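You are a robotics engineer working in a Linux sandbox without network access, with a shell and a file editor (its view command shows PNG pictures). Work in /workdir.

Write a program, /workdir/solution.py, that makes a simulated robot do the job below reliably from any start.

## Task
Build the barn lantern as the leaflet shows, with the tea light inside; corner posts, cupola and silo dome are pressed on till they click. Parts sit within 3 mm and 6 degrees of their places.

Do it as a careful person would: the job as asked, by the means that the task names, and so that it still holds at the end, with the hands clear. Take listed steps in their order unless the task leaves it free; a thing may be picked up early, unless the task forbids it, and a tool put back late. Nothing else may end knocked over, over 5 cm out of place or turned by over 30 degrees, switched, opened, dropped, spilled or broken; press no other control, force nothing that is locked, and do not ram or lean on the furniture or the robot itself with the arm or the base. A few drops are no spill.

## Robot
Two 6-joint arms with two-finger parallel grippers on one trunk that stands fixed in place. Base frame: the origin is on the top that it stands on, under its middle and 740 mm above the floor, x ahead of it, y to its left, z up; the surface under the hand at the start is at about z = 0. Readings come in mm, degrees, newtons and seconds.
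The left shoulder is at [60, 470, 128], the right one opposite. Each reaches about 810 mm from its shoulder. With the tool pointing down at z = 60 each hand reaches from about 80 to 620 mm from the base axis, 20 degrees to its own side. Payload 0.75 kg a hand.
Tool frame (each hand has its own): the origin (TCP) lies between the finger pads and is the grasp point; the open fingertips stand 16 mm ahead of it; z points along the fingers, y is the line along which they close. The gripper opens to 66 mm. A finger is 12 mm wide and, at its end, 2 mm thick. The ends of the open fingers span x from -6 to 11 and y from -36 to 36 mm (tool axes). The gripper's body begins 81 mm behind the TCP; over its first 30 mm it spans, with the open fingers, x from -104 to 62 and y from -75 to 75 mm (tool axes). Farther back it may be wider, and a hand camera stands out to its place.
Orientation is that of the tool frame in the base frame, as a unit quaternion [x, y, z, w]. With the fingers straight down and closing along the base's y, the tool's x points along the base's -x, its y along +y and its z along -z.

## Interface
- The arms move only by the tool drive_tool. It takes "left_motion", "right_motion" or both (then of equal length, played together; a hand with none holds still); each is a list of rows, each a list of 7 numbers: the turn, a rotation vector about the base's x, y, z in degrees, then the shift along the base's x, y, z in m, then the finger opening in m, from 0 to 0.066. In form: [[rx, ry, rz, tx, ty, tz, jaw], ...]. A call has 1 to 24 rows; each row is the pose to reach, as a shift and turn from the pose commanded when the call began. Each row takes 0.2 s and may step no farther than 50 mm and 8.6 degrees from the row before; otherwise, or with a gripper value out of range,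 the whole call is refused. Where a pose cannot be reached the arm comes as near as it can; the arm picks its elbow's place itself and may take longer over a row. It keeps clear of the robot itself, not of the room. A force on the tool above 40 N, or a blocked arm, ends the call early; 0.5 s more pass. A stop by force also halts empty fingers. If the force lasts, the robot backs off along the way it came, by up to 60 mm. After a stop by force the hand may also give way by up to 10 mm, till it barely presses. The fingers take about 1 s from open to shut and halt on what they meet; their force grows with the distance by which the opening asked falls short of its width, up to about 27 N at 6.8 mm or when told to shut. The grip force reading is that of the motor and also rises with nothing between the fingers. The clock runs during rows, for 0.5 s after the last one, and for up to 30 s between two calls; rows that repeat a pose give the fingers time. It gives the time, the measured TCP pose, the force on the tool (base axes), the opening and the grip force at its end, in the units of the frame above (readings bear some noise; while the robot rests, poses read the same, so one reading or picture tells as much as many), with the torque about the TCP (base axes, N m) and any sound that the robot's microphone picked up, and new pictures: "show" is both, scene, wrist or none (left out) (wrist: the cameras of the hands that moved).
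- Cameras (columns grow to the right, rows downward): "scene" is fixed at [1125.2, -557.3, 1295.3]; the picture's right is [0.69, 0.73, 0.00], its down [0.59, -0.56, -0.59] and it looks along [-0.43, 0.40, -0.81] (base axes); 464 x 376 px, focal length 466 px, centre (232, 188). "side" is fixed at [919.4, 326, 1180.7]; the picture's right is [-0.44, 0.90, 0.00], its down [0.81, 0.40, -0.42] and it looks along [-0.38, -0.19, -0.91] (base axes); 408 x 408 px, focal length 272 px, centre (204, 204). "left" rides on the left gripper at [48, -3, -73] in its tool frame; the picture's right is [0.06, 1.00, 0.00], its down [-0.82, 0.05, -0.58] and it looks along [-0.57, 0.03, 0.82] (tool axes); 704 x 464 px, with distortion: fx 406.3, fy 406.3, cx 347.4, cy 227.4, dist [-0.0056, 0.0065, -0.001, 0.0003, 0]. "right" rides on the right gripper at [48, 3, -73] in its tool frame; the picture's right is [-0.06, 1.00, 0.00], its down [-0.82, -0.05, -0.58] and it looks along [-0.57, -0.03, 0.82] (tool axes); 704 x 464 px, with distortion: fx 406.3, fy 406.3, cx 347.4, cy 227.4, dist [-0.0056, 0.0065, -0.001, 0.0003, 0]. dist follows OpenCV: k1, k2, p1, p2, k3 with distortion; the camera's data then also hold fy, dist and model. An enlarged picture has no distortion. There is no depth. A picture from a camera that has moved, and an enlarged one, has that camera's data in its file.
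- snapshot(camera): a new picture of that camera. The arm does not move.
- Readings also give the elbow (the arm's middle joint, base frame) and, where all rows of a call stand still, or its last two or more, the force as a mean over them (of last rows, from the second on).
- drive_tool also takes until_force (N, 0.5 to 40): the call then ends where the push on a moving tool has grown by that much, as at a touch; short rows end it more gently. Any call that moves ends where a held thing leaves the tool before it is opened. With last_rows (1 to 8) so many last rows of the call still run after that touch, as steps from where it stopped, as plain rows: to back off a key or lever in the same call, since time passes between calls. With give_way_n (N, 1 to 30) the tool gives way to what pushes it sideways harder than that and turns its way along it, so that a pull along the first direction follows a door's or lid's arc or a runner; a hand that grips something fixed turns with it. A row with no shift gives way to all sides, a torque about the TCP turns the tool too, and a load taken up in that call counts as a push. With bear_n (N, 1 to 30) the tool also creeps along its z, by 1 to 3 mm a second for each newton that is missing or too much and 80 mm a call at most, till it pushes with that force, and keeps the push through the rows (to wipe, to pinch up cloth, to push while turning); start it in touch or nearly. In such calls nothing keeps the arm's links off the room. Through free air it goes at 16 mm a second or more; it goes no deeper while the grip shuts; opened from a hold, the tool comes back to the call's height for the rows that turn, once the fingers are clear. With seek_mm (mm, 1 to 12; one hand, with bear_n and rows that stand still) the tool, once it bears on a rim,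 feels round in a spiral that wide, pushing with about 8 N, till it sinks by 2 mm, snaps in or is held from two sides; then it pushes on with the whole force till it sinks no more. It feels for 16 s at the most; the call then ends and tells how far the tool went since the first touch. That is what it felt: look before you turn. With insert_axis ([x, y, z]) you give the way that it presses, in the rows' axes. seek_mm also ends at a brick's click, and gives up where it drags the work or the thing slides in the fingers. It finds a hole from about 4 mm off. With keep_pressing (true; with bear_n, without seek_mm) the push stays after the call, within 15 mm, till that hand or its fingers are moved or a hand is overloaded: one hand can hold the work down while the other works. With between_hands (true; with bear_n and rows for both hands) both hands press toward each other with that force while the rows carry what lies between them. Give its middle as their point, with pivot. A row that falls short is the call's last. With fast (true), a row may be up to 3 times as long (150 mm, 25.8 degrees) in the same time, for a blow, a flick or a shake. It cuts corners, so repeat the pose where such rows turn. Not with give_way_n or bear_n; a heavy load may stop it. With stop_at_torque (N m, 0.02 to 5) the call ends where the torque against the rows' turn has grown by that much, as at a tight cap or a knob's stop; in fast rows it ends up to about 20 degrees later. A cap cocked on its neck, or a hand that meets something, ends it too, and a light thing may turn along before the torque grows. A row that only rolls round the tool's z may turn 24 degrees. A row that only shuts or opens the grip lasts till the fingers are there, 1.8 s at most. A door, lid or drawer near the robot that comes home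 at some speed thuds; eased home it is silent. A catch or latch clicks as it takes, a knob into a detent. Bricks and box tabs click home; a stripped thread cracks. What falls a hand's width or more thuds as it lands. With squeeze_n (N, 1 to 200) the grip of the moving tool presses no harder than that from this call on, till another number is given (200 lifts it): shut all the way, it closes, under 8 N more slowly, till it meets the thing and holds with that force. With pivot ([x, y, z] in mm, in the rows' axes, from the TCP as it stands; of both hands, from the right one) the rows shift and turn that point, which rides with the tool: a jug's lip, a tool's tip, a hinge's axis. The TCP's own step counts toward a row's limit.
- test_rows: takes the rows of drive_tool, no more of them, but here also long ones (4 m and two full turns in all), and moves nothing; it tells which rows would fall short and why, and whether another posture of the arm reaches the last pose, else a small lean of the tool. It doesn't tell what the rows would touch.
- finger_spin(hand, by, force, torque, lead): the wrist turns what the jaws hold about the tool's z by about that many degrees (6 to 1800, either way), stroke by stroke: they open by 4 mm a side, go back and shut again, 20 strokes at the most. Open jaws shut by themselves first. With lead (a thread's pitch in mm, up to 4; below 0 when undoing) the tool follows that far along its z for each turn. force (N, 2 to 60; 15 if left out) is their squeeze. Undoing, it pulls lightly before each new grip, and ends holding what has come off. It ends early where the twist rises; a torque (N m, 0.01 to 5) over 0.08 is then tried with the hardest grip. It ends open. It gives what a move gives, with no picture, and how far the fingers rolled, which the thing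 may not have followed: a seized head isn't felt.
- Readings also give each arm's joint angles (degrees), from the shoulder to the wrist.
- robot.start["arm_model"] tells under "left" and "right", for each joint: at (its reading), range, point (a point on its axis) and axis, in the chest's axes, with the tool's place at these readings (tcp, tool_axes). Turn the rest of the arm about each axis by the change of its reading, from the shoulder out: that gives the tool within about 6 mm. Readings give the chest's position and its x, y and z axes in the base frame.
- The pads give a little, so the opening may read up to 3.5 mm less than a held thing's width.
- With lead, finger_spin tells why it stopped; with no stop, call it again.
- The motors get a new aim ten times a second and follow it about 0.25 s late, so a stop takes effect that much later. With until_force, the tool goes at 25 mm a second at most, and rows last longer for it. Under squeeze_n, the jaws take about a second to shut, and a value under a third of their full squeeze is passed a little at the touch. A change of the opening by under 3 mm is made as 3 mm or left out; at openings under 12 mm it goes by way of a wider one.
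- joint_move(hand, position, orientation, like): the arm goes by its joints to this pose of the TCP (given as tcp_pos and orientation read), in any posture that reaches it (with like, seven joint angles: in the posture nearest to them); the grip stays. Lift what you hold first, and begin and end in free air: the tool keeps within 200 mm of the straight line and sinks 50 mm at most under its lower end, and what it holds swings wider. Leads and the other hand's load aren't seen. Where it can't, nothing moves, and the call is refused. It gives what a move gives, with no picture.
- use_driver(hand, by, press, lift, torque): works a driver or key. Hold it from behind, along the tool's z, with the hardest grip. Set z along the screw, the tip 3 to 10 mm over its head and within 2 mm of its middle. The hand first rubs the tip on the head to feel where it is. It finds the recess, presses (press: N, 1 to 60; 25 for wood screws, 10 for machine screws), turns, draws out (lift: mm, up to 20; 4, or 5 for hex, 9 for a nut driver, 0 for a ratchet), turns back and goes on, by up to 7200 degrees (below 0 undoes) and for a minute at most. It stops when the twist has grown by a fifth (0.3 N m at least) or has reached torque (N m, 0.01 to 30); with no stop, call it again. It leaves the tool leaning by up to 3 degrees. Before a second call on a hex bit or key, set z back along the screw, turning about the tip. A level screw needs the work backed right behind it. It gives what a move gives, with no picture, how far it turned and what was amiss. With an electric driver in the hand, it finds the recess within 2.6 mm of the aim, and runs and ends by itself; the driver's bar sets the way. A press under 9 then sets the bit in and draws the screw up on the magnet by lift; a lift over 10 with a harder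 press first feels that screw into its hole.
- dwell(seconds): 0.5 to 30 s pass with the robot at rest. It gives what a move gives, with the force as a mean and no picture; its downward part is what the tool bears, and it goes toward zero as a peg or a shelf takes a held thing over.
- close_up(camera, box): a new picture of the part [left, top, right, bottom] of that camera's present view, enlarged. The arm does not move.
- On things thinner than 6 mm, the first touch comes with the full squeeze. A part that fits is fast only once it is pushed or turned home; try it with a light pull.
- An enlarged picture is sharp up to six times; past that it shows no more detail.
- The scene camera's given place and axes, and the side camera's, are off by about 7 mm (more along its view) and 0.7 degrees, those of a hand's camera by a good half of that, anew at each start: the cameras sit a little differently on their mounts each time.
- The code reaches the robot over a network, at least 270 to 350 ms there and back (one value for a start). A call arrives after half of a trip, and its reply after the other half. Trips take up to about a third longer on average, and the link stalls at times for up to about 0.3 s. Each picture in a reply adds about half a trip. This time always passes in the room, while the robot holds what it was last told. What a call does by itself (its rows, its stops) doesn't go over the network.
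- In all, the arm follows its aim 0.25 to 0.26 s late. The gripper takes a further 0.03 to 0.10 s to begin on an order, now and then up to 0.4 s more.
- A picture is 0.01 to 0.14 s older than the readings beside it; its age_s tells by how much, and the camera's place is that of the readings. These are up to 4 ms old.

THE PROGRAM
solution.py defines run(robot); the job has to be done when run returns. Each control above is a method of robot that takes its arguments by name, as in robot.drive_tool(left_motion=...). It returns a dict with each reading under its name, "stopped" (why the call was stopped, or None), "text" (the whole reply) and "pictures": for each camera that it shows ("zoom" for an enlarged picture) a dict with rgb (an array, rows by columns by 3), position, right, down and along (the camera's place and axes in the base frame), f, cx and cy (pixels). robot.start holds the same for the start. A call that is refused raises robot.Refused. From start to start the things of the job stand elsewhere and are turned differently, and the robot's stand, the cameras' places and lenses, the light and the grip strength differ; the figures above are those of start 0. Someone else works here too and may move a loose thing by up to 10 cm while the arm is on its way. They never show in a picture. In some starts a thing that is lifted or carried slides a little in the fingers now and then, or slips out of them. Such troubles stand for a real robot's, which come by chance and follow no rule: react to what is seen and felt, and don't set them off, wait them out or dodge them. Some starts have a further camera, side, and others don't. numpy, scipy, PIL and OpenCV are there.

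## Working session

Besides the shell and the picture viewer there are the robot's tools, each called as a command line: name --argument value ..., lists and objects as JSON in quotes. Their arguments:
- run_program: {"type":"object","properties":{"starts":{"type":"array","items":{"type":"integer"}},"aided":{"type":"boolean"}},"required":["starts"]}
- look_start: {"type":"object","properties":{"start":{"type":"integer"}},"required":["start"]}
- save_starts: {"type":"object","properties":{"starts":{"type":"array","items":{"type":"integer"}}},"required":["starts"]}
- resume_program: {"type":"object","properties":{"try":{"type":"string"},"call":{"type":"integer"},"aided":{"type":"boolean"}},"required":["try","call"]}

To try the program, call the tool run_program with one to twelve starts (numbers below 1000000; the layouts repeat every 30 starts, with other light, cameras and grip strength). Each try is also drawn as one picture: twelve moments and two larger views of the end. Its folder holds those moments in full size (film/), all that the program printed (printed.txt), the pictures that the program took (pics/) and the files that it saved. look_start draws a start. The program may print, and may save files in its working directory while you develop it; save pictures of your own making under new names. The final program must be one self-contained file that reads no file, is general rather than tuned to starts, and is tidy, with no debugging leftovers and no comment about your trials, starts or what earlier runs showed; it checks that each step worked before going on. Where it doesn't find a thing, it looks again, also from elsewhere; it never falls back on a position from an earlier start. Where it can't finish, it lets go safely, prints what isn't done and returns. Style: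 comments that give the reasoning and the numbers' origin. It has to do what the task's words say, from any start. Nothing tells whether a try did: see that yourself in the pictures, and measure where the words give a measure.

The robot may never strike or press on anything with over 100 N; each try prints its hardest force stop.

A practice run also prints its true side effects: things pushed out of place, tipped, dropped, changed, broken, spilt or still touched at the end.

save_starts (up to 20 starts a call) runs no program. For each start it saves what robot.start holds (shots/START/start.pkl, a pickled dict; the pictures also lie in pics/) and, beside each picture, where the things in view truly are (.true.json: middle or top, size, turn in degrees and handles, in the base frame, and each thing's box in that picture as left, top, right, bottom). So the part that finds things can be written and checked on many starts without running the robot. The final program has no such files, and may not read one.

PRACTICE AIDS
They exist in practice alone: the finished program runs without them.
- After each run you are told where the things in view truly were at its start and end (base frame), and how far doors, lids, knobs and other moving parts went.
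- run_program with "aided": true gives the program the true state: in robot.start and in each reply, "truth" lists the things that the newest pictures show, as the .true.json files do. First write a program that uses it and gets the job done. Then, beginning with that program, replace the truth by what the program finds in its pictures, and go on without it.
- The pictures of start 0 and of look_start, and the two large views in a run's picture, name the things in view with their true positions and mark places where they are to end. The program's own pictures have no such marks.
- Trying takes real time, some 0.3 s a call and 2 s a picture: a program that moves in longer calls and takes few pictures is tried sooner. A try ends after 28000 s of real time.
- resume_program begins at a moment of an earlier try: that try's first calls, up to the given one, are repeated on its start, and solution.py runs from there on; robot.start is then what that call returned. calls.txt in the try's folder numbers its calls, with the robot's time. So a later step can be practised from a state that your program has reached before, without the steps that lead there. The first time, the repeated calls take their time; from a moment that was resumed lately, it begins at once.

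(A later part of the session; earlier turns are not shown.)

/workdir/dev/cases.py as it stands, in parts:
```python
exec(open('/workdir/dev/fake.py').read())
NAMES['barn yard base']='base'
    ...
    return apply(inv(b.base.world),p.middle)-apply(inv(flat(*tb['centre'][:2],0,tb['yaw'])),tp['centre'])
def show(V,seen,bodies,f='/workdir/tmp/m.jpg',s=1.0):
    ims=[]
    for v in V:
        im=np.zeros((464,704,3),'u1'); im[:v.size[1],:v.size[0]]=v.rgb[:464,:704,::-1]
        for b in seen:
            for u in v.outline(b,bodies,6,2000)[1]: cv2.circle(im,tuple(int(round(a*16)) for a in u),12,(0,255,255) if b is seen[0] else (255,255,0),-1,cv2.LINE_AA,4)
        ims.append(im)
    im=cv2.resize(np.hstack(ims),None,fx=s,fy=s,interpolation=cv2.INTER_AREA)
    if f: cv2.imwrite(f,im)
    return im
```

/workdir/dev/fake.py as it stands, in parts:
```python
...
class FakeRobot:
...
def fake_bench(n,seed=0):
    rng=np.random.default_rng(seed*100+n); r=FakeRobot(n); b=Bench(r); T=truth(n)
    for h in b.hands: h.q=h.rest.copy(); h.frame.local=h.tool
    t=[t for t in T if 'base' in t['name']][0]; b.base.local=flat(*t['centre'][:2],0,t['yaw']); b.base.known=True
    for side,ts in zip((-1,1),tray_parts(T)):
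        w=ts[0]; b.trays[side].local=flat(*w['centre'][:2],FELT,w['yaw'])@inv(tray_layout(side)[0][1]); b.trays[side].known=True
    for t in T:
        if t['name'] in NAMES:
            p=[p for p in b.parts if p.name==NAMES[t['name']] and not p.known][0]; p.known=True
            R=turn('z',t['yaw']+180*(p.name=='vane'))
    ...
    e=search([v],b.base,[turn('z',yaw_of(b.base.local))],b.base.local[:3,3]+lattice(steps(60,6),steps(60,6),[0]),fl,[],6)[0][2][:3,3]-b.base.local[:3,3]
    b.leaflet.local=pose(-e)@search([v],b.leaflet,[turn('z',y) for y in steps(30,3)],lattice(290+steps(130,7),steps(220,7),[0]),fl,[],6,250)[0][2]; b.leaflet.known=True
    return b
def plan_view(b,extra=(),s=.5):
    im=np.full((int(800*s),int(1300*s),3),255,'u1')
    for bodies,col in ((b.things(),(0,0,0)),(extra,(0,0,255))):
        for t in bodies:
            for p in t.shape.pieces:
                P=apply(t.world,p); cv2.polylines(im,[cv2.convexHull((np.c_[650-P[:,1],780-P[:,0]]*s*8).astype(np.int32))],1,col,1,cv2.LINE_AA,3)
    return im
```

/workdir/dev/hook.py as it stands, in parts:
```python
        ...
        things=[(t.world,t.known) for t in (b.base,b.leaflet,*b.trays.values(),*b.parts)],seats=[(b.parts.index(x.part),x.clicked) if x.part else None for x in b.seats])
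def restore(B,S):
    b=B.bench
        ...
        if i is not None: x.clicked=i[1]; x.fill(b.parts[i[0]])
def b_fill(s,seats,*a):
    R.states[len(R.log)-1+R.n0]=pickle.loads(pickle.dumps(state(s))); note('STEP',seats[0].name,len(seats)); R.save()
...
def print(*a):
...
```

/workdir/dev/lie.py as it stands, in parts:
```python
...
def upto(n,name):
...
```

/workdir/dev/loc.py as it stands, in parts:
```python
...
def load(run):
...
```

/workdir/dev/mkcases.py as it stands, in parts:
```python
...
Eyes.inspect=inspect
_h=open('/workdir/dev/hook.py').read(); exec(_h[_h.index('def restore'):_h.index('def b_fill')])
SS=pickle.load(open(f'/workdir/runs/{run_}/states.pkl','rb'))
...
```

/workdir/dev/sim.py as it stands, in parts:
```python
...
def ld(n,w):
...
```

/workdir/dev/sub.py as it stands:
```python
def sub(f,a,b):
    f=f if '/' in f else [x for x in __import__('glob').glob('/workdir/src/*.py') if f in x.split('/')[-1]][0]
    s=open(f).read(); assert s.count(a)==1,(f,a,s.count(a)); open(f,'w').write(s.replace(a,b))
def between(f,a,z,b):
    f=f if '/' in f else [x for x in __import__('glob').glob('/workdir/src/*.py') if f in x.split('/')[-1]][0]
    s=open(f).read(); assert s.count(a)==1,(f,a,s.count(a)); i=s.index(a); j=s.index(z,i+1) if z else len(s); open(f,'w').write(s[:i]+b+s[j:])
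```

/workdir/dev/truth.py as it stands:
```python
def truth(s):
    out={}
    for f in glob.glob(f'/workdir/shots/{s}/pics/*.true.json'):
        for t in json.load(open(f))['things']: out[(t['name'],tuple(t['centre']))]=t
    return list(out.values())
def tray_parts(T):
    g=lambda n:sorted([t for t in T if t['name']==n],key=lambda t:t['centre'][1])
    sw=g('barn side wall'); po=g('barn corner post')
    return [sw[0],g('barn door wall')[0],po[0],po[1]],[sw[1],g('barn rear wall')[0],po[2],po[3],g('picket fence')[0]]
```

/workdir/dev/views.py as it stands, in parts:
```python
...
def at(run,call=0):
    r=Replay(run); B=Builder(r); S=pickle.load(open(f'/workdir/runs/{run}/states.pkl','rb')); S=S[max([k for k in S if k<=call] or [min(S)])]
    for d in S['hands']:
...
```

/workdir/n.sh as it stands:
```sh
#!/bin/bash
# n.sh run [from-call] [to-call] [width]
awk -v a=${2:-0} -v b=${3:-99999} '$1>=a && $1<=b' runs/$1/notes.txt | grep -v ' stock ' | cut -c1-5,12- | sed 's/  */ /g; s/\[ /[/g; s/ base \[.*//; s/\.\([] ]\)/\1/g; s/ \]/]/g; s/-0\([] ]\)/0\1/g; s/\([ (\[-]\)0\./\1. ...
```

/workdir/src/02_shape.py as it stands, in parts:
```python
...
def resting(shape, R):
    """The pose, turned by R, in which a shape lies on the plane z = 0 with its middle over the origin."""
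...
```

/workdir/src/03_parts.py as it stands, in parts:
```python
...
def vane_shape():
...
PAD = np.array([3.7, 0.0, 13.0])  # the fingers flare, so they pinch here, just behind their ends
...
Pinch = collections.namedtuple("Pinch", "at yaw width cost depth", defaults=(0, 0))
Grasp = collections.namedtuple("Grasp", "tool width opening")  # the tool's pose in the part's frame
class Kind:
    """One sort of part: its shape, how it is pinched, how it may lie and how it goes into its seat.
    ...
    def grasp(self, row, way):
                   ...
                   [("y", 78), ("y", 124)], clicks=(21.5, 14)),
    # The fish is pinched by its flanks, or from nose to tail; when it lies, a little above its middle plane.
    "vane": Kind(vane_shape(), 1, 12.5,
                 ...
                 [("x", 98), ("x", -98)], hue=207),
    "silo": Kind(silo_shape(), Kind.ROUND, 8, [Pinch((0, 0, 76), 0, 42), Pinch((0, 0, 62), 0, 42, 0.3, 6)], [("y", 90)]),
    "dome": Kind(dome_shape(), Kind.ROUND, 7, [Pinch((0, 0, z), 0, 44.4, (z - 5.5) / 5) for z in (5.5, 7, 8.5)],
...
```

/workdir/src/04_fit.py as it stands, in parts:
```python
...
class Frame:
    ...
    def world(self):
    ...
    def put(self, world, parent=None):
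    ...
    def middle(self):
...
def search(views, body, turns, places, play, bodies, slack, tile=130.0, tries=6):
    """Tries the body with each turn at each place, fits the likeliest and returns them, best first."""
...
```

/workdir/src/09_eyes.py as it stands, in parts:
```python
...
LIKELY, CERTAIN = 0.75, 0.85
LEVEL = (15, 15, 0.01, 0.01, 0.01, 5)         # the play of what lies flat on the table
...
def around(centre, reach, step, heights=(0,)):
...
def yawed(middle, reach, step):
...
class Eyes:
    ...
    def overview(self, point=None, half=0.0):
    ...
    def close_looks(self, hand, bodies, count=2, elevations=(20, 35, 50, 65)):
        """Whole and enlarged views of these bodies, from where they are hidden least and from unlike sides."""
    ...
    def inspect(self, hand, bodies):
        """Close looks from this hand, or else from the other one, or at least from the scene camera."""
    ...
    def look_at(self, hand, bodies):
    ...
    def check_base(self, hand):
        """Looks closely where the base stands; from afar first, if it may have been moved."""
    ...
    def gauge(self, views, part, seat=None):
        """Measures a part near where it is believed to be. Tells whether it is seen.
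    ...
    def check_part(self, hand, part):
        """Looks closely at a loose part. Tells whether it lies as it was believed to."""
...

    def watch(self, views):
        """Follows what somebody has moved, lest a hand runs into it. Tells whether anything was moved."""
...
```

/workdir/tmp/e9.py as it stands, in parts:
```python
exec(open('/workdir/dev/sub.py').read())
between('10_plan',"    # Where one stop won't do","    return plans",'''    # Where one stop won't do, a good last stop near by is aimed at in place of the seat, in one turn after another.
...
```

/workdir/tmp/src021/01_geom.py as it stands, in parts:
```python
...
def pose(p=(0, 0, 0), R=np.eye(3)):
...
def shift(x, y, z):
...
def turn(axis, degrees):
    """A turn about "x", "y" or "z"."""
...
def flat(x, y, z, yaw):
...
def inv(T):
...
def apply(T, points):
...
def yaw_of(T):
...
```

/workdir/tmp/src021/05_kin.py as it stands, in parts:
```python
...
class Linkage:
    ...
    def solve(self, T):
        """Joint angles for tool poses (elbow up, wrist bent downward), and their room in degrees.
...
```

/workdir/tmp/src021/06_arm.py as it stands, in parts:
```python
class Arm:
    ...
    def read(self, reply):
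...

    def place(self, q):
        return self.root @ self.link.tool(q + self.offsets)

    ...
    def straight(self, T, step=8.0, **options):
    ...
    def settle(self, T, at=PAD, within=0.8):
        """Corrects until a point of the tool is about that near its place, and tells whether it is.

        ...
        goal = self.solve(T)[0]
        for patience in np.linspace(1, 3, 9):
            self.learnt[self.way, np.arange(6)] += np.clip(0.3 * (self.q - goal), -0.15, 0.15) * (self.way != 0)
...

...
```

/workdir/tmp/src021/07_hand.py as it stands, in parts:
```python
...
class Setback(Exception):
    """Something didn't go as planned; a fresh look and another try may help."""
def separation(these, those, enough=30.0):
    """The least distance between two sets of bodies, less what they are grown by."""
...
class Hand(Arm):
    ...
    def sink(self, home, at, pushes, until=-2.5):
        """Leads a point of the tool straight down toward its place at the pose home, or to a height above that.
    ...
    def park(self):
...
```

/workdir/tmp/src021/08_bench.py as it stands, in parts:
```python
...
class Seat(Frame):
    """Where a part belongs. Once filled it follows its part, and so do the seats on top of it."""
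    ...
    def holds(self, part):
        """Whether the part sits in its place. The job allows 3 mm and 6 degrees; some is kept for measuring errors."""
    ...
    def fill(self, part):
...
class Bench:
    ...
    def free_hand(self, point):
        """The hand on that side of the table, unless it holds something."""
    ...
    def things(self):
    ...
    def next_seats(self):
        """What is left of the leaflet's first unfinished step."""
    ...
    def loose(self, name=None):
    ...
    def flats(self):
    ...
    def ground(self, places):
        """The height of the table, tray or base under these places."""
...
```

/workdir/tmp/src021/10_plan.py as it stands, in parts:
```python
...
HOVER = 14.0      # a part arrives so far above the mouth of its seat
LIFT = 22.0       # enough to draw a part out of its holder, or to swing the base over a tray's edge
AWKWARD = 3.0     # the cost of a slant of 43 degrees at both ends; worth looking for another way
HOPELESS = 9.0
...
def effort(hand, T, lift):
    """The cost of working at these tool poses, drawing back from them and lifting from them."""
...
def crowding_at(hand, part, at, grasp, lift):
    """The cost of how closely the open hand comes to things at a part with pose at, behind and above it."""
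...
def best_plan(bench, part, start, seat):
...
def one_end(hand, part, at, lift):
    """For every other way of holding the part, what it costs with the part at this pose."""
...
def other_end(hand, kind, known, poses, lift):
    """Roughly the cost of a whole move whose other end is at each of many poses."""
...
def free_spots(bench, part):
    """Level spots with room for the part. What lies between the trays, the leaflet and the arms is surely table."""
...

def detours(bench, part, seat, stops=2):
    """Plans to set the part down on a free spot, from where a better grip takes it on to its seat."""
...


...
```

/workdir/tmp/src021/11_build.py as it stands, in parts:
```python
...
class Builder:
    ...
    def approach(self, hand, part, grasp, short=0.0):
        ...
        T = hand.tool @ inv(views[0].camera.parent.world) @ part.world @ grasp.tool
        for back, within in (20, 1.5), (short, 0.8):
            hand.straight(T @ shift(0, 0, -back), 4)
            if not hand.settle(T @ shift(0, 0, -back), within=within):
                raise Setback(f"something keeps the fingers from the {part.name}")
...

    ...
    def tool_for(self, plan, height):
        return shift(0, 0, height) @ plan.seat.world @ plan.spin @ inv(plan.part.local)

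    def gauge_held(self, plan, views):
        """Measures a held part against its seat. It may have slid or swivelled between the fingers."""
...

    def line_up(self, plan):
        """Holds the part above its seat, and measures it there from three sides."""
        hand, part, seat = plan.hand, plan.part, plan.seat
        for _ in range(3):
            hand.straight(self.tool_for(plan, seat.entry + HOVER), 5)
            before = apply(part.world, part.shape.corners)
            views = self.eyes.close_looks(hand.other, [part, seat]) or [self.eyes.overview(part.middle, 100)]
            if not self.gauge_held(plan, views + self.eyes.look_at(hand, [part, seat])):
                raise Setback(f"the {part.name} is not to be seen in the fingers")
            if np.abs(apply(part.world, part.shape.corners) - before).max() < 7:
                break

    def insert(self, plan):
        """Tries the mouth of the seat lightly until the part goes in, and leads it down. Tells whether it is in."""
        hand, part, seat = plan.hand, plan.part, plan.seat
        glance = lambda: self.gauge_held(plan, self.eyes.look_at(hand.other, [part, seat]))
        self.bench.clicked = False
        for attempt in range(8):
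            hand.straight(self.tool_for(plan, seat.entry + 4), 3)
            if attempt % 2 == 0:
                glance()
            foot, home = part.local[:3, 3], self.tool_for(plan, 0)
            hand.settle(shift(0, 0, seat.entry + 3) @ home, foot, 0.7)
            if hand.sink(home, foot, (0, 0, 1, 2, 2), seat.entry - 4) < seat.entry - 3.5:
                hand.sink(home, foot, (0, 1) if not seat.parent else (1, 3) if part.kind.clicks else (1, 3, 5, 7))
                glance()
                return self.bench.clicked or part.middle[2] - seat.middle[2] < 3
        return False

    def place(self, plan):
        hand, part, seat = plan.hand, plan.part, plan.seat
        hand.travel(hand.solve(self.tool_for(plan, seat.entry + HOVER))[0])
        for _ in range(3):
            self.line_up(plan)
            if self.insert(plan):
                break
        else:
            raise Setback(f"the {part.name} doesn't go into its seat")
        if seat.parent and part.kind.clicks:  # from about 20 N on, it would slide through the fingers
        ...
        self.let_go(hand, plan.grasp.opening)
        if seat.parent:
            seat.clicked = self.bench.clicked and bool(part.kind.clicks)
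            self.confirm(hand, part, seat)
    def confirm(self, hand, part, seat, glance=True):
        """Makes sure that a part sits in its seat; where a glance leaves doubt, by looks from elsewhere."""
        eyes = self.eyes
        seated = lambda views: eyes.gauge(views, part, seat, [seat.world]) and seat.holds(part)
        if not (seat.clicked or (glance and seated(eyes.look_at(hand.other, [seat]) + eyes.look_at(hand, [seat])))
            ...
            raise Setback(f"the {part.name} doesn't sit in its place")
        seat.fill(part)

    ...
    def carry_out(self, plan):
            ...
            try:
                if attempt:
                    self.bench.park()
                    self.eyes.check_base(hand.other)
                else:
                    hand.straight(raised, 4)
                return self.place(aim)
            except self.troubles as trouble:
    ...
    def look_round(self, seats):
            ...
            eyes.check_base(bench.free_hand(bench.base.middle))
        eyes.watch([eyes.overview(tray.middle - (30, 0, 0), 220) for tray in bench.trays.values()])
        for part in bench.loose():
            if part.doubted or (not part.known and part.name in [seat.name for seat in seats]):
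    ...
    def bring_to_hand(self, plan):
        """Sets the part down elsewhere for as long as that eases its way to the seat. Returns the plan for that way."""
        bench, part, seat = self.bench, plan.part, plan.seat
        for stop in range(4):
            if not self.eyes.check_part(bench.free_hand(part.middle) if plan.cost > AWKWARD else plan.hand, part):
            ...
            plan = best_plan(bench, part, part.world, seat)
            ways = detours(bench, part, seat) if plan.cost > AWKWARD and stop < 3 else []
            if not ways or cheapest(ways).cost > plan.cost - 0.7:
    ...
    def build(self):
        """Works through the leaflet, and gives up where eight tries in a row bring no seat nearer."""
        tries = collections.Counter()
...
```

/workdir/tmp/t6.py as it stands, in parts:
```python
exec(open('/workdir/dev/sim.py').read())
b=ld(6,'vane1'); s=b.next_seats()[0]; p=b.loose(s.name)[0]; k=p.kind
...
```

```bash
cd /workdir && ./n.sh 019_start4 100 200 150 | head -12; ./n.sh 021_start16 1020 1080 150 | grep -v sink | head -12; ./n.sh 020_start4 90 140 150 | head;  python3 - <<'E'
import pickle,numpy as np
for run,a,b in (('019_start4',154,161),('021_start16',1039,1052),('020_start4',110,118)):
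    L=pickle.load(open(f'/workdir/runs/{run}/log.pkl','rb')); print(run)
    for e in L[a:b]:
        print(' ',e['n'],e['what'][:5],e.get('cam') or '',*[np.round(e[h+'_tcp_pos']).astype(int) for h in ('left','right') if h+'_tcp_pos' in e],*[(t['name'][-5:],*map(int,t['centre'][:2]),int(t.get('yaw',0))) for t in e.get('truth') or [] if e['pics'] and any(w in t['name'] for w in ('base','fence','board'))])
E
```

```text
 121 locate rear wall .00 [515 292 60] err [10 -9.6 -.3] tilt 1/0
 147 locate rear wall .00 [515 292 60] err [10 -9.6 -.3] tilt 1/0
 154 gauge silo ag .76 v4 t1 chg [1.5 -.1 2.1 -2.2 -2 -16.3] err [6.9 -2.8 .2] tilt 1/0
 160 gauge side wall FAILED ag .49 v4 t1 chg [0 0 0 0 0 0] err [-14.2 -16.2 -4.6] tilt 1/0
 160 SEEK side wall
 171 locate side wall .73 [554 176 34] err [5.6 -7.4 -6.4] tilt 1/0
 178 gauge side wall FAILED ag .58 v4 t1 chg [0 0 0 0 0 0] err [5.6 -7.4 -6.4] tilt 1/0
1026 gauge vane FAILED ag .00 v2 t20 chg [0 0 0 0 0 0] err [-.1 .6 -1.5] tilt 98/96 seat [.8 1.1 .7 .1 .1 -.2]
1036 gauge vane ag .81 v4 t1 chg [.5 .2 .5 -.3 .9 0] err [.5 -.3 0] tilt 99/99
1036 CARRY vane left cost 6.30 slant 55 from [381 425 12] to [394 42 173] 
1048 PRINT Setback: the fingers have shut to 0 mm, which isn't the vane.
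1049 STEP vane 1
1051 SEEK vane
1063 locate vane .87 [352 417 11] err [-.1 -.1 -.5] tilt 96/99
1070 gauge vane ag .83 v4 t1 chg [.5 0 .6 -.2 3.8 .8] err [.4 -.1 .1] tilt 100/99
1076 gauge vane FAILED ag .47 v4 t1 chg [0 0 0 0 0 0] err [-62.6 73.9 .1] tilt 100/99
1076 PRINT Setback: the vane is no longer where it was.
1077 STEP vane 1
1079 SEEK vane
 94 locate roof .90 [369 -260 43] err [-.5 -3.8 -.1] tilt 0/0
 94 locate silo .86 [433 370 57] err [5.5 -5.7 -1.3] tilt 0/0
 94 locate vane .79 [357 105 15] err [3.9 -4.4 0] tilt 1/0
 94 locate tea light .90 [542 -289 27] err [-1 -5.5 .2] tilt 1/0
 94 locate dome .81 [633 178 18] err [3.5 -6.9 -1.9] tilt 17/0
 94 locate cupola .85 [366 203 22] err [4 -3.6 -.2] tilt 75/75
 101 gauge vane ag .83 v4 t1 chg [-.2 .3 0 .6 -.5 .5] err [3.6 -4.1 -.1] tilt 1/0
 108 gauge dome ag .94 v4 t1 chg [1.5 .5 1 2.4 16.5 -2.9] err [4.6 -6.3 -.6] tilt 0/0
 108 STEP tea light 1
 119 PRINT Setback: the base is not to be seen.
019_start4
  154 close left (' base', 544, -41, -114) ('fence', 455, 175, 84)
  155 drive  [452 150  94] [ 332 -517  281]
  156 snaps left (' base', 544, -41, -114) ('fence', 455, 175, 84)
  157 close left (' base', 544, -41, -114) ('fence', 455, 175, 84)
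  158 drive  [527 256 117] [ 332 -517  281]
  159 snaps left (' base', 544, -41, -114) ('fence', 475, 186, 81)
  160 close left (' base', 544, -41, -114) ('fence', 475, 186, 81)
021_start16
  1039 drive  [425 451  53] [ 330 -517  281]
  1040 snaps left (' base', 398, 69, 82) ('fence', 453, 278, 94)
  1041 close left (' base', 398, 69, 82) ('fence', 453, 278, 94)
  1042 drive  [410 441  35] [ 330 -517  281]
  1043 drive  [398 435  22] [ 330 -517  281]
  1044 drive  [398 435  21] [ 330 -517  281]
  1045 drive  [396 434  21] [ 330 -517  281]
  1046 drive  [396 434  21] [ 330 -517  281]
  1047 drive  [396 432  21] [ 330 -517  281]
  1048 drive  [422 449  52] [ 330 -517  281]
  1049 drive  [329 517 280] [ 330 -517  281]
  1050 close scene (' base', 398, 69, 82) ('fence', 444, 286, 93)
  1051 close scene (' base', 398, 69, 82) ('fence', 444, 286, 93)
020_start4
  110 close scene (' base', 544, -41, -114) ('fence', 455, 175, 84)
  111 drive  [331 516 281] [ 331 -517  280]
  112 drive  [331 515 281] [ 516 -105   90]
  113 drive  [331 515 281] [516 -94  73]
  114 snaps right (' base', 486, -27, -118) ('fence', 455, 175, 84)
  115 snaps right (' base', 453, -18, -118) ('fence', 455, 175, 84)
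  116 drive  [331 515 281] [486 -16  70]
  117 drive  [331 515 281] [485  -7  65]
```

```bash
cd /workdir && grep -B3 -H 'keeps the fingers' runs/02*/notes.txt | cut -c6-150 | sed 's/.notes.txt//; s/  */ /g'; python3 - <<'E'
import pickle,numpy as np
for run,a,b in (('021_start14',240,255),):
    L=pickle.load(open(f'/workdir/runs/{run}/log.pkl','rb')); print(run)
    for e in L[a:b]:
        h=[h for h in ('left','right') if h+'_motion' in e['args']]
        if h: h=h[0]; print(' ',e['n'],h,np.round(e[h+'_tcp_pos'],1),np.round(e[h+'_contact_force']),np.round(e[h+'_joint angles'],1),e[h+'_finger_gap'])
E
```

```text
021_start14- 220 488.3 STEP post 4
021_start14- 231 535.6 gauge post ag 0.97 v4 t1 chg [ 0.5 0.3 -0.2 -0.1 0.2 -0.2] err [-1.3 -6.8 -0.8] tilt 0/0
021_start14- 231 535.6 CARRY post left cost 0.68 slant 20 from [659. 232. 44.] to [460. 42. 42.] 
021_start14: 253 569.6 PRINT Setback: something keeps the fingers from the post.
021_start14- 256 582.1 STEP post 4
021_start14- 266 619.6 gauge post ag 0.97 v4 t1 chg [-0.1 -0.1 0. -0. -0. -0. ] err [-1.5 -6.9 -0.8] tilt 0/0
021_start14- 266 619.6 CARRY post left cost 0.68 slant 20 from [659. 232. 44.] to [460. 42. 42.] 
021_start14: 288 653.7 PRINT Setback: something keeps the fingers from the post.

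021_start4- 744 1502.0 STEP door wall 1
021_start4- 752 1516.4 base at [413. -39. 7.] -72 chg [ 8.7 0.1 0. -0. -0. 0.1] err [ 4.1 -12.5 0.1] tilt 0/0
021_start4- 762 1549.8 base at [417. -44. 7.] -72 chg [6.8 1.6 0. 0. 0. 0. ] err [ 7.7 -18.5 0.2] tilt 0/0
021_start4: 778 1571.6 PRINT Setback: something keeps the fingers from the base.
021_start14
  240 left [650.7 234.1  95.7] [19. -8.  1.] [  25.5   50.8    0.    37.6  -12.4   72.7 -165.7] 29.0
  241 left [649.7 233.5  94.1] [14. -8. -1.] [  25.5   50.7    0.    37.9  -12.2   72.6 -166. ] 29.0
  242 left [649.8 233.9  96.3] [ 21. -10.   2.] [  25.5   50.1    0.    38.9  -12.4   71.7 -165.5] 29.0
  243 left [646.1 235.   95. ] [10. -6. -1.] [  25.5   50.1    0.    38.9  -12.2   72.9 -165.5] 29.0
  244 left [659.1 231.8  77.6] [-1.  0.  2.] [  25.3   53.7    0.    35.6  -12.4   71.2 -165.7] 29.0
  245 left [656.5 233.1  78.9] [ 21. -10.   1.] [  25.2   52.7    0.    37.2  -12.2   70.8 -165.8] 29.0
  246 left [656.3 233.7  79.9] [21. -9.  0.] [  25.2   52.2    0.    38.   -12.2   70.4 -165.8] 29.0
  247 left [654.1 235.8  80.4] [20. -9. -1.] [  25.2   52.1    0.    38.   -12.5   71.2 -165.8] 29.0
  248 left [654.1 234.4  81.9] [-2.  0. -3.] [  25.2   52.1    0.    37.6  -12.1   71.4 -165.8] 29.0
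  249 left [654.2 233.8  82.2] [-0.  0. -4.] [  25.2   52.1    0.    37.7  -12.    71.2 -166.1] 29.0
  250 left [654.6 234.1  82.9] [-5.  3. -3.] [  25.2   52.1    0.    37.5  -12.1   71.2 -166.1] 29.0
  251 left [654.7 234.   83.1] [-4.  3. -3.] [  25.3   52.1    0.    37.5  -12.4   71.2 -165.9] 29.0
  252 left [655.5 232.3  79.1] [ 20. -10.  -0.] [  25.3   52.     0.    38.5  -12.1   69.9 -165.8] 29.0
  253 left [651.4 234.9  77.3] [ 19. -10.  -0.] [  25.3   52.     0.    38.6  -12.1   71.3 -165.8] 29.0
  254 left [547.5 405.2 225.1] [14. -3.  4.] [ 10.4  20.2   0.   63.8  -7.   86.3 -97.8] 29.0
```

```bash
cd /workdir && cat > tmp/a.py <<'E'
exec(open('/workdir/dev/fake.py').read())
_h=open('/workdir/dev/hook.py').read(); exec(_h[_h.index('def restore'):_h.index('def b_fill')])
for run in ('021_start6','021_start16','021_start1','021_start13','021_start15','020_start7','020_start8','020_start12','019_start2','019_start10'):
    SS=pickle.load(open(f'/workdir/runs/{run}/states.pkl','rb'))
    S=[S for S in SS.values() if sum(x is not None for x in S['seats'])==11][-1]
    B=Builder(FakeRobot(0)); restore(B,S); b=B.bench; seat=[s for s in b.seats if s.name=='vane'][0]; part=b.loose('vane')[0]
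    print(run,seat.middle.round(),round(yaw_of(seat.world)),end=' ')
    for h in b.hands:
      for z in (5.5,):
        out=[]
        for yaw in range(0,360,15):
            at=seat.world@turn('z',yaw); best=(99,)
            for flip in (0,180):
                for sl in range(50,105,5):
                    g=Grasp(flat(0,0,z,90+flip)@turn('y',180-sl*(1 if flip else -1))@pose(-PAD),10,25)
                    e=effort(h,at@g.tool,26)
                    if e<20:
                        c=crowding_at(h,part,at,g,26)
                        if e+c<best[0]: best=(e+c,sl,e,c,yaw)
            out.append(best)
        m=min(out); print(h.name,'n',sum(o[0]<99 for o in out),np.round(m,1),end=' ')
    print()
E
OMP_NUM_THREADS=1 python3 tmp/a.py; python3 -c "
exec(open('/workdir/dev/fake.py').read()); l=Bench(FakeRobot(0)).hands[0].link; print(l.limits,l.hand,l.upper,l.fore)"
```

```text
021_start6 [ 340. -118.  173.] -107 right n 6 [  5.3  70.    4.2   1.  345. ] left n 4 [ 5.3 70.   4.3  1.  75. ] 
021_start16 [394.  42. 173.] -98 right n 4 [  5.5  70.    4.5   1.  315. ] left n 5 [ 5.5 70.   4.5  1.  60. ] 
021_start1 [417. -62. 173.] -84 right n 5 [  5.5  70.    4.4   1.  300. ] left n 4 [ 5.6 70.   4.6  1.  60. ] 
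021_start13 [401. -36. 173.] -83 right n 5 [  5.7  70.    4.6   1.  300. ] left n 5 [ 5.6 70.   4.6  1.  60. ] 
021_start15 [401.  86. 173.] -130 right n 3 [  5.4  70.    4.4   1.  330. ] left n 5 [ 5.4 70.   4.4  1.  90. ] 
020_start7 [430. -39. 172.] -81 right n 5 [  5.5  70.    4.4   1.  300. ] left n 5 [ 5.6 70.   4.6  1.  60. ] 
020_start8 [373.  74. 173.] -92 right n 4 [  5.5  70.    4.5   1.  300. ] left n 6 [ 5.5 70.   4.4  1.  45. ] 
020_start12 [372. -24. 173.] -81 right n 6 [  5.6  70.    4.5   1.  300. ] left n 4 [ 5.8 70.   4.7  1.  45. ] 
[[-175.  175.]
 [-104.   70.]
 [   2.  178.]
 [-175.  175.]
 [-105.  126.]
 [-175.  175.]] 199.74969336647308 305.91974437750827 299.92794134591725Traceback (most recent call last):
  File "/workdir/tmp/a.py", line 6, in <module>
    B=Builder(FakeRobot(0)); restore(B,S); b=B.bench; seat=[s for s in b.seats if s.name=='vane'][0]; part=b.loose('vane')[0]
                             ~~~~~~~^^^^^
  File "<string>", line 5, in restore
  File "/workdir/src/06_arm.py", line 31, in tool
    return self.place(self.q)
           ~~~~~~~~~~^^^^^^^^
  File "/workdir/src/06_arm.py", line 27, in place
    return self.root @ self.link.tool(q + self.offsets)
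           ~~~~~~~~~~^~~~~~~~~~~~~~~~~~~~~~~~~~~~~~~~~~
ValueError: matmul: Input operand 1 has a mismatch in its core dimension 0, with gufunc signature (n?,k),(k,m?)->(n?,m?) (size 4 is different from 3)
```

```bash
cd /workdir && python3 - <<'E'
exec(open('dev/sub.py').read())
between('03','    # The fish is pinched by its flanks','    "silo": Kind','''    # The fish is pinched by its flanks, or from nose to tail. Lying, it offers only its hub,
    # so that pinch is forgiven some of the cost of the flat hand which it needs.
    "vane": Kind(vane_shape(), 1, 12.5,
                 [Pinch((3, 0, 21), 0, 4), Pinch((0, 0, 23), 0, 4, 0.3), Pinch((0, 0, 21.5), 90, 44.5, 1, 8),
                  Pinch((0, 0, 5.5), 90, 10, -1.5)], [("x", 98), ("x", -98)], hue=207),
''')
between('10','def detours(','# -----','''def detours(bench, part, seat):
    """Plans to set the part down on a free spot, from where a better grip takes it on to its seat."""
    kind = part.kind
    turns = [resting(kind.shape, turn("z", yaw) @ R) for R in kind.rests[1 - kind.stands:3] for yaw in range(0, 360, 30)]
    poses = np.array([S @ R for S in free_spots(bench, part) for R in turns]).reshape(-1, 4, 4)
    legs = [np.minimum(*[other_end(hand, kind, one_end(hand, part, at, lift), poses, LIFT) for hand in bench.hands])
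            for at, lift in ((part.world, LIFT), (seat.world, seat.entry + HOVER))]
    plans, rough = [], np.hypot(*np.maximum(legs, 0))
    while len(plans) < 12 and rough.min(initial=HOPELESS) < min([HOPELESS] + [plan.cost - 0.5 for plan in plans]):
        spot = Seat(part.name, None, poses[rough.argmin()], entry=LIFT - HOVER)
        there, on = best_plan(bench, part, part.world, spot), best_plan(bench, part, spot.world, seat)
        plans.append(there._replace(cost=np.hypot(max(there.cost, 0), on.cost)))
        rough[np.linalg.norm((poses - spot.world)[:, :2, 3], axis=1) < 45] = np.inf
    return plans


def first_seat(bench, part, seat):
    """A flat hand reaches the vane's pin from few sides, so a lying vane first goes on in the turn that suits."""
    if part.name != "vane" or part.world[2, 2] > 0.5:
        return seat

    def cost(perch):
        by_hub = min(one_end(hand, part, perch.world, LIFT)[part.kind.costs < 0].min() for hand in bench.hands)
        return (by_hub + min(best_plan(bench, part, part.world, perch).cost, by_hub + 3)
                + best_plan(bench, part, perch.world, seat).cost / 2)

    return min((Seat(part.name, seat.parent, seat.home @ R, seat.earlier) for R in yawed(0, 180, 15)), key=cost)


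''')
sub('06','np.linspace(1, 3, 9)','np.linspace(1, 4, 14)')
sub('11','''        for back, within in (20, 1.5), (short, 0.8):
            hand.straight(T @ shift(0, 0, -back), 4)
''','''        for back, within in (20, 2), (short, 0.8):
            hand.straight(T @ shift(0, 0, -back), 4)
''')
between('11','    def gauge_held','    def place','''    def line_up(self, plan):
        """Holds the part above its seat, and measures it there from three sides."""
        hand, part, seat = plan.hand, plan.part, plan.seat
        for _ in range(3):
            hand.straight(self.tool_for(plan, seat.entry + HOVER), 5)
            before = apply(part.world, part.shape.corners)
            views = self.eyes.close_looks(hand.other, [part, seat]) or [self.eyes.overview(part.middle, 100)]
            if not self.eyes.gauge(views + self.eyes.look_at(hand, [part, seat]), part, seat):
                raise Setback(f"the {part.name} is not to be seen in the fingers")
            if np.abs(apply(part.world, part.shape.corners) - before).max() < 7:
                break

    def glance(self, part, seat):
        """Measures a part against its seat with both hands' cameras, from where they are."""
        views = [view for hand in self.bench.hands for view in self.eyes.look_at(hand, [part, seat])]
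        return self.eyes.gauge(views, part, seat)

    def insert(self, plan):
        """Tries the mouth of the seat lightly until the part goes in, and leads it down. Tells whether it is in."""
        hand, part, seat = plan.hand, plan.part, plan.seat
        self.bench.clicked = False
        for attempt in range(6):
            hand.straight(self.tool_for(plan, seat.entry + 4), 3)
            self.glance(part, seat)
            foot, home = part.local[:3, 3], self.tool_for(plan, 0)
            hand.settle(shift(0, 0, seat.entry + 3) @ home, foot, 0.7)
            height = hand.sink(home, foot, (0, 0, 1, 2), seat.entry - 4)
            # The fence's slot has 0.4 mm of play and no chamfer, so the fence is rubbed across it.
            for across in (0.7, 1.4, 0, -0.7, -1.4, 0) if part.name == "fence" else ():
                if seat.entry - 3.5 < height < seat.entry + 3:
                    height = hand.sink(pose(across * seat.world[:3, 1]) @ home, foot, (2,), seat.entry - 4)
            if height < seat.entry - 3.5:
                height = hand.sink(home, foot, (0, 1) if not seat.parent else (1, 3) if part.kind.clicks else (1, 3, 5, 7))
                self.glance(part, seat)  # it may have slid in the fingers, and then sits deeper than it feels
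                return self.bench.clicked or min(height, part.middle[2] - seat.middle[2]) < 3
        return False

''')
sub('11','for attempt in range(6):','for _ in range(6):')
sub('11','''        return shift(0, 0, height) @ plan.seat.world @ plan.spin @ inv(plan.part.local)
''','''        """The tool's pose that holds the part so high above its seat."""
        T = shift(0, 0, height) @ plan.seat.world @ plan.spin @ inv(plan.part.local)
        if plan.hand.solve(T)[1] < -10:
            raise Setback(f"the seat of the {plan.part.name} has got out of reach")
        return T
''')
sub('11','''        if seat.parent:
            seat.clicked =''','''        if seat in self.bench.seats:
            seat.clicked =''')
between('11','        eyes = self.eyes\n        seated','        seat.fill(part)','''        inspected = lambda looker: self.eyes.gauge(self.eyes.inspect(looker, [seat]), part, seat) and seat.holds(part)
        if not (seat.clicked or (glance and self.glance(part, seat) and seat.holds(part))
                or inspected(hand) or inspected(hand.other)):
            raise Setback(f"the {part.name} doesn't sit in its place")
''')
sub('11','''                if attempt:
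                    self.bench.park()
                    self.eyes.check_base(hand.other)
                else:
                    hand.straight(raised, 4)
''','''                if attempt == 0:
                    hand.straight(raised, 4)
                elif attempt == 1:
                    self.bench.park()
                    self.eyes.check_base(hand.other)
''')
E
cat dev/lie.py dev/sim.py
```

```text
# lie.py NAME K layouts... : plans for the part lying at random places
exec(open('/workdir/dev/fake.py').read())
tilt=lambda T:angle_between(T[:3,2],-UP)
def upto(n,name):
    f=f'/workdir/data/stance_{n}.pkl'
    if not os.path.exists(f):
        b=fake_bench(n); M=base_moves(b)[0]
        if M: b.base.local=M[-1][2][-1].copy(); b.base.local[2,3]=0
        pickle.dump([(t.local,t.known) for t in (b.base,b.leaflet,*b.trays.values(),*b.parts)],open(f,'wb'))
    b=Bench(FakeRobot(n))
    for h in b.hands: h.q=h.rest.copy(); h.frame.local=h.tool
    for t,(T,k) in zip((b.base,b.leaflet,*b.trays.values(),*b.parts),pickle.load(open(f,'rb'))): t.local,t.known=T,k
    for s,p in zip(b.seats,b.parts):
        if s.name==name: return b,s,p
        p.put(s.world,s.parent); s.part=p
def pin(p): return '%.0f'%p.grasp.width
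if not os.environ.get('LIB'):
  name,K=sys.argv[1],int(sys.argv[2])
  for n in map(int,sys.argv[3:]):
    b,s,part=upto(n,name); rng=np.random.default_rng(n); home=part.middle if part.known else np.array([300,280,0]); part.known=True
    for k in range(K):
        while 1:
            c=home+(s.middle-home)*rng.uniform()*(k%2)+rng.normal(0,20,3); c[2]=b.ground(c[None])[0]
            part.local=pose(c)@resting(part.shape,turn('z',rng.uniform(0,360))@part.kind.rests[rng.integers(1,len(part.kind.rests))])
            if separation([part],[t for t in b.things() if t is not part and t not in b.flats()])>10 and separation([part],b.flats())>-.5 and np.ptp(b.ground(apply(part.world,part.shape.corners)))==0: break
        t0=time.time(); out=[]; p=best_plan(b,part,part.world,s)
        for _ in range(3):
            D=detours(b,part,s) if p.cost>AWKWARD else []
            if not D or cheapest(D).cost+.7>p.cost: break
            d=cheapest(D); out.append('(%.1f via %s%.1f w%s %.0f>%.0f)'%(p.cost,d.hand.name[0],d.cost,pin(d),tilt(part.world@d.grasp.tool),tilt(d.seat.world@d.spin@d.grasp.tool))); part.local=d.seat.world; p=best_plan(b,part,part.world,s)
        print(n,c.round(),*out,'%s%.1f w%s %.0f>%.0f'%(p.hand.name[0],p.cost,pin(p),tilt(part.world@p.grasp.tool),tilt(s.world@p.spin@p.grasp.tool)) if p.cost<HOPELESS else 'HOPELESS','%.0fs'%(time.time()-t0),flush=True)
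# offline planner: the Builder's own fill_one with moves replaced by teleports
exec(open('/workdir/dev/fake.py').read())
tilt=lambda T:angle_between(T[:3,2],-UP)
def carry(s,p):
    d='%s:%s%.1f/w%.0f/%.0f>%.0f'%(p.part.name[:4],p.hand.name[0],p.cost,p.grasp.width,tilt(p.part.world@p.grasp.tool),tilt(p.seat.world@p.spin@p.grasp.tool))
    p.part.put(p.seat.world)
    if p.seat.parent: p.seat.clicked=bool(p.seat.kind.clicks); p.seat.fill(p.part); out.extend([d]*int(p.cost>float(os.environ.get('TH',3))))
    else: out.append('(%s%s)'%('EARLY '*(p.part.name!=s.bench.next_seats()[0].name),d))
def mb(s):
    b=s.bench; M,s.base_to_move=base_moves(b)
    if M: b.base.local=M[-1][2][-1].copy(); b.base.local[2,3]=0; out.append('[%s %s->%.0f,%.0f,%.0f]'%(b.next_seats()[0].name[:4],''.join(m[0].name[0].upper() if m[2][0,2,3] else m[0].name[0] for m in M),*b.base.local[:2,3],yaw_of(b.base.local)))
Builder.carry_out=carry; Builder.move_base=mb; Eyes.gauge=Eyes.inspect=lambda *a:True
def ld(n,w):
    b=pickle.load(open(f'/workdir/tmp/sim_{n}_{w}.pkl','rb'))
    for p in b.parts+b.seats+[b.base]: p.kind=KIT[p.name]; p.shape=p.kind.shape
    return b
for n in map(int,sys.argv[1:]):
    B=Builder.__new__(Builder); B.bench=b=fake_bench(n%100,n//100); B.eyes=Eyes.__new__(Eyes); B.eyes.bench=b; B.base_to_move=True; t0=time.time(); out=[]
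    for h in b.hands: h.robot=h.camera=None
    while seats:=b.next_seats():
        pickle.dump(b,open(f'/workdir/tmp/sim_{n}_{seats[0].name[:4].strip()}{len(seats)}.pkl','wb'))
        try: B.fill_one(seats)
        except (Setback,ValueError) as e:
            out.append('FAIL %s'%e); p=b.loose(seats[0].name)[0]; p.put(seats[0].world); seats[0].clicked=True; seats[0].fill(p)
    print(n,' '.join(out),'%.0fs'%(time.time()-t0),flush=True)
```

```bash
cd /workdir && python3 - <<'E'
exec(open('dev/sub.py').read())
sub('11','(0.7, 1.4, 0, -0.7, -1.4, 0)','(1.2, 2.5, 0, -1.2, -2.5, 0)')
between('11','        bench, part, seat = self.bench, plan.part, plan.seat\n        for stop','            ways = detours','''        bench, part, goal = self.bench, plan.part, plan.seat
        for stop in range(4):
            if not self.eyes.check_part(bench.free_hand(part.middle) if plan.cost > AWKWARD else plan.hand, part):
                raise Setback(f"the {part.name} is no longer where it was")
            seat = first_seat(bench, part, goal)
            plan = best_plan(bench, part, part.world, seat)
''')
sub('11','where eight tries in a row','where ten tries in a row'); sub('11','> 8:','> 10:')
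sub('11','''        eyes.watch([eyes.overview(tray.middle - (30, 0, 0), 220) for tray in bench.trays.values()])
''','''        eyes.watch([eyes.check_tray(tray) for tray in bench.trays.values()])
''')
sub('09','''    def watch(self, views):''','''    def check_tray(self, tray):
        """A tray is light and may have been pushed, with all that is on it. Returns the view of it."""
        bench, view = self.bench, self.overview(tray.middle - (30, 0, 0), 220)
        match = search([view], tray, yawed(yaw_of(tray.world), 6, 1.5), around(tray.middle, (21, 21), 3), LEVEL,
                       bench.things(), 3, tries=2)[0]
        if match.agreement > LIKELY and np.abs(apply(match.pose - tray.world, tray.shape.corners)).max() > 4:
            for part in bench.loose():
                if (np.abs(apply(inv(tray.world), part.middle)[:2]) < tray.shape.high[:2]).all():
                    part.put(match.pose @ inv(tray.world) @ part.world)
            tray.put(match.pose)
        return view

    def watch(self, views):''')
sub('dev/sim.py','if p.seat.parent: p.seat.clicked','if p.seat in s.bench.seats: p.seat.clicked')
sub('dev/sim.py',"out.append('(%s%s)'%('EARLY '*(p.part.name!=s.bench.next_seats()[0].name),d))","out.append('(%s%s%s)'%('EARLY '*(p.part.name!=s.bench.next_seats()[0].name),d,' PERCH%.0f'%yaw_of(p.seat.home@turn('z',180)) if p.seat.parent else ''))")
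sub('dev/lie.py','t0=time.time(); out=[]; p=best_plan','t0=time.time(); out=[]; s=first_seat(b,part,s0); p=best_plan')
sub('dev/lie.py','b,s,part=upto(n,name);','b,s,part=upto(n,name); s0=s;')
sub('dev/lie.py','part.local=d.seat.world; p=','part.local=d.seat.world; s=first_seat(b,part,s0); p=')
sub('dev/lie.py',"'%.0fs'%(time.time()-t0),flush","'then %.0f: %.1f'%(yaw_of(inv(s0.world)@s.world),best_plan(b,part,s.world,s0).cost) if s is not s0 else '','%.0fs'%(time.time()-t0),flush")
E
export OMP_NUM_THREADS=1; (timeout 560 python3 dev/sim.py 6 16 106 116 > tmp/a.log 2>&1 &); timeout 560 python3 dev/lie.py vane 3 6 16 0 1 3 4; cat tmp/a.log
```

```text
6 [342.  33.   0.] HOPELESS then -105: 0.5 19s
6 [371.  54.   0.] l5.6 w10 28>70 then -15: 0.4 22s
6 [338.  47.   0.] HOPELESS then -105: 0.5 24s
16 [313. 358.   0.] l5.8 w10 23>75 then 60: 0.9 16s
16 [389. 141.  14.] (9.0 via l5.6 w10 12>12) l5.6 w10 23>75 then 60: 0.9 33s
16 [311. 396.   0.] l5.8 w10 28>70 then -105: 1.4 14s
0 [264. 283.   0.] l5.7 w10 28>70 then -105: 2.1 18s
0 [356.  91.  14.] HOPELESS then -45: 0.8 14s
0 [220. 266.   0.] HOPELESS then -45: 0.8 14s
1 [384. 104.   0.] l5.6 w10 28>70 then -120: 1.1 18s
1 [363.  25.  14.] HOPELESS then -45: 0.5 13s
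1 [343.  83.   0.] HOPELESS then -45: 0.5 17s
3 [214. 317.   0.] (6.8 via l5.7 w10 8>8) l5.7 w10 23>75 then 45: 0.8 29s
3 [305. 141.   0.] l5.7 w10 23>75 then 45: 0.8 17s
3 [259. 296.   0.] l5.5 w10 28>70 then -135: 2.5 15s
4 [356.  77.   0.] HOPELESS then -30: 0.8 13s
4 [363.  94.   0.] HOPELESS then -30: 0.8 12s
4 [365. 109.   0.] HOPELESS then -30: 0.8 14s
6 [tea  r->350,-71,86] cupo:l3.1/w28/22>55 FAIL no hand can take the vane to its seat 92s
16 [tea  lL->402,73,83] (cupo:l3.0/w28/2>3) cupo:l3.0/w28/28>50 (vane:l5.6/w10/1>2) (vane:l5.6/w10/23>75 PERCH60) silo:l3.9/w42/35>55 93s
106 [tea  r->350,-71,86] (cupo:l2.7/w28/3>2) (vane:r5.5/w10/14>13) (vane:r5.5/w10/23>75 PERCH-30) dome:l6.5/w44/48>50 118s
```

```bash
cd /workdir && cat > tmp/a.py <<'E'
import sys; sys.argv=sys.argv[:1]
exec(open('/workdir/dev/sim.py').read())
ims=[]
for w in ('tea1','post4','vane1'):
    b=ld(6,w); part=b.loose('vane')[0]; seat=[s for s in b.seats if s.name=='vane'][0]; k=part.kind
    print(w,part.middle.round(),part.world[:3,2].round(2),b.base.middle.round())
    for h in b.hands:
        o=one_end(h,part,part.world,LIFT)[:,0]; print(' ',h.name,[(k.widths[i],k.slants[i],round(o[i],1)) for i in np.argsort(o)[:3]].__repr__().replace('np.float64',''))
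        if w=='vane1':
          for r in np.flatnonzero(k.costs<0):
            e=effort(h,part.world@k.tools[r,0],LIFT)
            if e<3: print('     ',k.slants[r],round(e,1),round(crowding_at(h,part,part.world,k.grasp(r,0),LIFT),1),end='')
          print()
    ims.append(plan_view(b))
cv2.imwrite('tmp/m.jpg',np.hstack(ims[::2]))
E
OMP_NUM_THREADS=1 python3 tmp/a.py; cat tmp/a.log | tail -1
```

```text
tea1 [336.  65.   4.] [-0.23  0.96 -0.16] [ 470. -111.    7.]
  right [((10.0), np.int64(110), (-0.9)), ((10.0), np.int64(-110), (-0.9)), ((10.0), np.int64(120), (-0.0))]
  left [((10.0), np.int64(-100), (-1.4)), ((10.0), np.int64(100), (-1.3)), ((10.0), np.int64(-110), (-0.9))]
post4 [336.  65.   4.] [-0.23  0.96 -0.16] [350. -71.   7.]
  right [((10.0), np.int64(110), (-0.9)), ((10.0), np.int64(-110), (-0.9)), ((10.0), np.int64(120), (-0.0))]
  left [((10.0), np.int64(-100), (-1.4)), ((10.0), np.int64(100), (-1.3)), ((10.0), np.int64(-110), (-0.9))]
vane1 [336.  65.   4.] [-0.23  0.96 -0.16] [350. -71.   7.]
  right [((10.0), np.int64(110), (-0.9)), ((10.0), np.int64(120), (2.1)), ((10.0), np.int64(-105), (7.5))]
      -140 1.5 inf      -135 1.1 inf      -130 0.8 inf      -125 0.6 inf      -120 0.4 inf      -115 0.2 inf      -110 0.1 inf      -105 0.0 inf      105 0.1 0.3      110 0.1 0.5      115 0.2 0.8      120 0.4 3.2      125 0.6 inf      130 0.8 inf      135 1.1 inf      140 1.5 inf
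  left [((10.0), np.int64(100), (-1.3)), ((10.0), np.int64(110), (-0.9)), ((10.0), np.int64(-90), (-0.7))]
      -115 0.2 inf      -110 0.1 inf      -105 0.0 inf      -100 0.0 4.1      -95 0.0 0.2      -90 0.1 0.8      -85 0.2 3.2      -80 0.3 inf      -75 0.5 inf      -70 0.7 inf      -65 1.1 inf      -60 2.1 inf      60 2.2 inf      65 1.2 inf      70 0.7 inf      75 0.5 inf      80 0.3 inf      85 0.2 inf      90 0.1 1.3      95 0.0 0.4      100 0.0 0.2      105 0.0 0.3      110 0.1 0.5      115 0.2 0.8      120 0.6 3.2
106 [tea  r->350,-71,86] (cupo:l2.7/w28/3>2) (vane:r5.5/w10/14>13) (vane:r5.5/w10/23>75 PERCH-30) dome:l6.5/w44/48>50 118s
```

View /workdir/tmp/m.jpg

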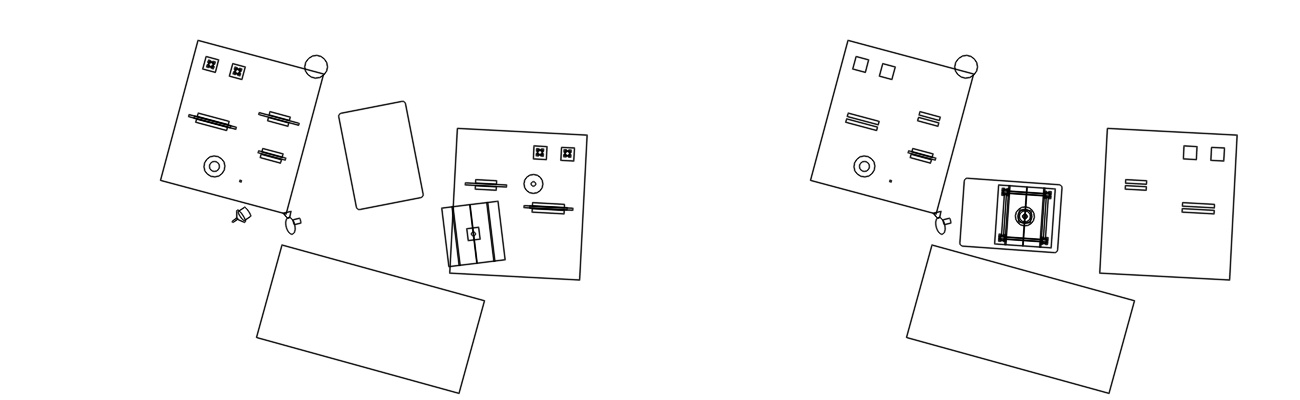

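```bash
cd /workdir && python3 - <<'E'
exec(open('dev/sub.py').read())
between('10','    if part.name != "vane" or','    return min((Seat','''    if part.name != "vane" or part.world[2, 2] > 0.5:
        return seat
    holds = (part.kind.costs < 0) & ((part.world @ part.kind.tools)[:, 0, 2, 2] < -0.7)  # by the hub, from above

    def cost(perch):
        onto = min(one_end(hand, part, perch.world, LIFT)[holds].min() for hand in bench.hands)
        return (onto + min(best_plan(bench, part, part.world, perch).cost, onto + 3)
                + best_plan(bench, part, perch.world, seat).cost / 2)

''')
E
export OMP_NUM_THREADS=1; (timeout 560 python3 dev/sim.py 6 116 > tmp/a.log 2>&1; timeout 300 python3 dev/lie.py vane 3 8 13 >> tmp/a.log )& timeout 560 python3 dev/lie.py vane 3 6 0 1 4; wait; cat tmp/a.log
```

```text
6 [342.  33.   0.] HOPELESS then -105: 0.5 28s
6 [371.  54.   0.] l5.6 w10 28>70 then -15: 0.4 33s
6 [338.  47.   0.] HOPELESS then -105: 0.5 23s
0 [264. 283.   0.] l5.7 w10 28>70 then -105: 2.1 17s
0 [356.  91.  14.] HOPELESS then -105: 2.1 15s
0 [220. 266.   0.] HOPELESS then -45: 0.8 14s
1 [384. 104.   0.] l5.6 w10 28>70 then -120: 1.1 17s
1 [363.  25.  14.] HOPELESS then -45: 0.5 12s
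1 [343.  83.   0.] HOPELESS then -45: 0.5 16s
4 [356.  77.   0.] HOPELESS then -30: 0.8 13s
4 [363.  94.   0.] l7.9 w10 23>75 then -75: 1.5 12s
4 [365. 109.   0.] HOPELESS then -75: 1.5 14s
6 [tea  r->350,-71,86] cupo:l3.1/w28/22>55 (vane:r5.5/w10/6>7) (vane:r5.5/w10/23>75 PERCH-30) 127s
116 [tea  lL->402,73,83] (vane:l5.6/w10/6>7) (vane:l5.6/w10/23>75 PERCH60) silo:l3.4/w42/45>45 74s
116 [tea  lL->402,73,83] (vane:l5.6/w10/6>7) (vane:l5.6/w10/23>75 PERCH60) silo:l3.4/w42/45>45 99s
8 [265. 325.   0.] (6.8 via l5.4 w10 3>3) l5.4 w10 23>75 then 45: 0.5 33s
8 [324. 232.   0.] l5.3 w10 28>70 then -135: 0.7 18s
8 [321. 326.   8.] l5.2 w10 28>70 then -135: 0.7 17s
13 [225. 367.   0.] (9.0 via l5.5 w10 3>3) l5.5 w10 28>70 then -45: 2.0 27s
13 [359. 131.   0.] HOPELESS then -45: 2.0 15s
13 [282. 362.   0.] l5.6 w10 28>70 then -45: 2.0 15s
```

```bash
cd /workdir && python3 - <<'E'
exec(open('dev/sub.py').read())
sub('dev/fake.py','''; b.leaflet.known=True
''','''; b.leaflet.known=True
    for name in os.environ.get('LIE','').split(','):
      for p in b.loose(name or '-'):
        home=p.middle
        for _ in range(300 if p.known else 0):
            c=home+rng.normal(0,12,3); c[2]=b.ground(c[None])[0]
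            p.local=pose(c)@resting(p.shape,turn('z',rng.uniform(0,360))@p.kind.rests[rng.integers(1,len(p.kind.rests))])
            if separation([p],[t for t in b.things() if t is not p and t not in b.flats()])>3 and separation([p],b.flats())>-.5 and np.ptp(b.ground(apply(p.world,p.shape.corners)))==0: break
''')
E
export OMP_NUM_THREADS=1 LIE=vane TH=4; (python3 dev/sim.py 0 1 2 3 4 5 7 8 9 > tmp/a.log 2>&1 &) ; (python3 dev/sim.py 10 11 12 13 14 15 17 18 19 > tmp/b.log 2>&1 &) ; sleep 575
```

```text
(no output)
```

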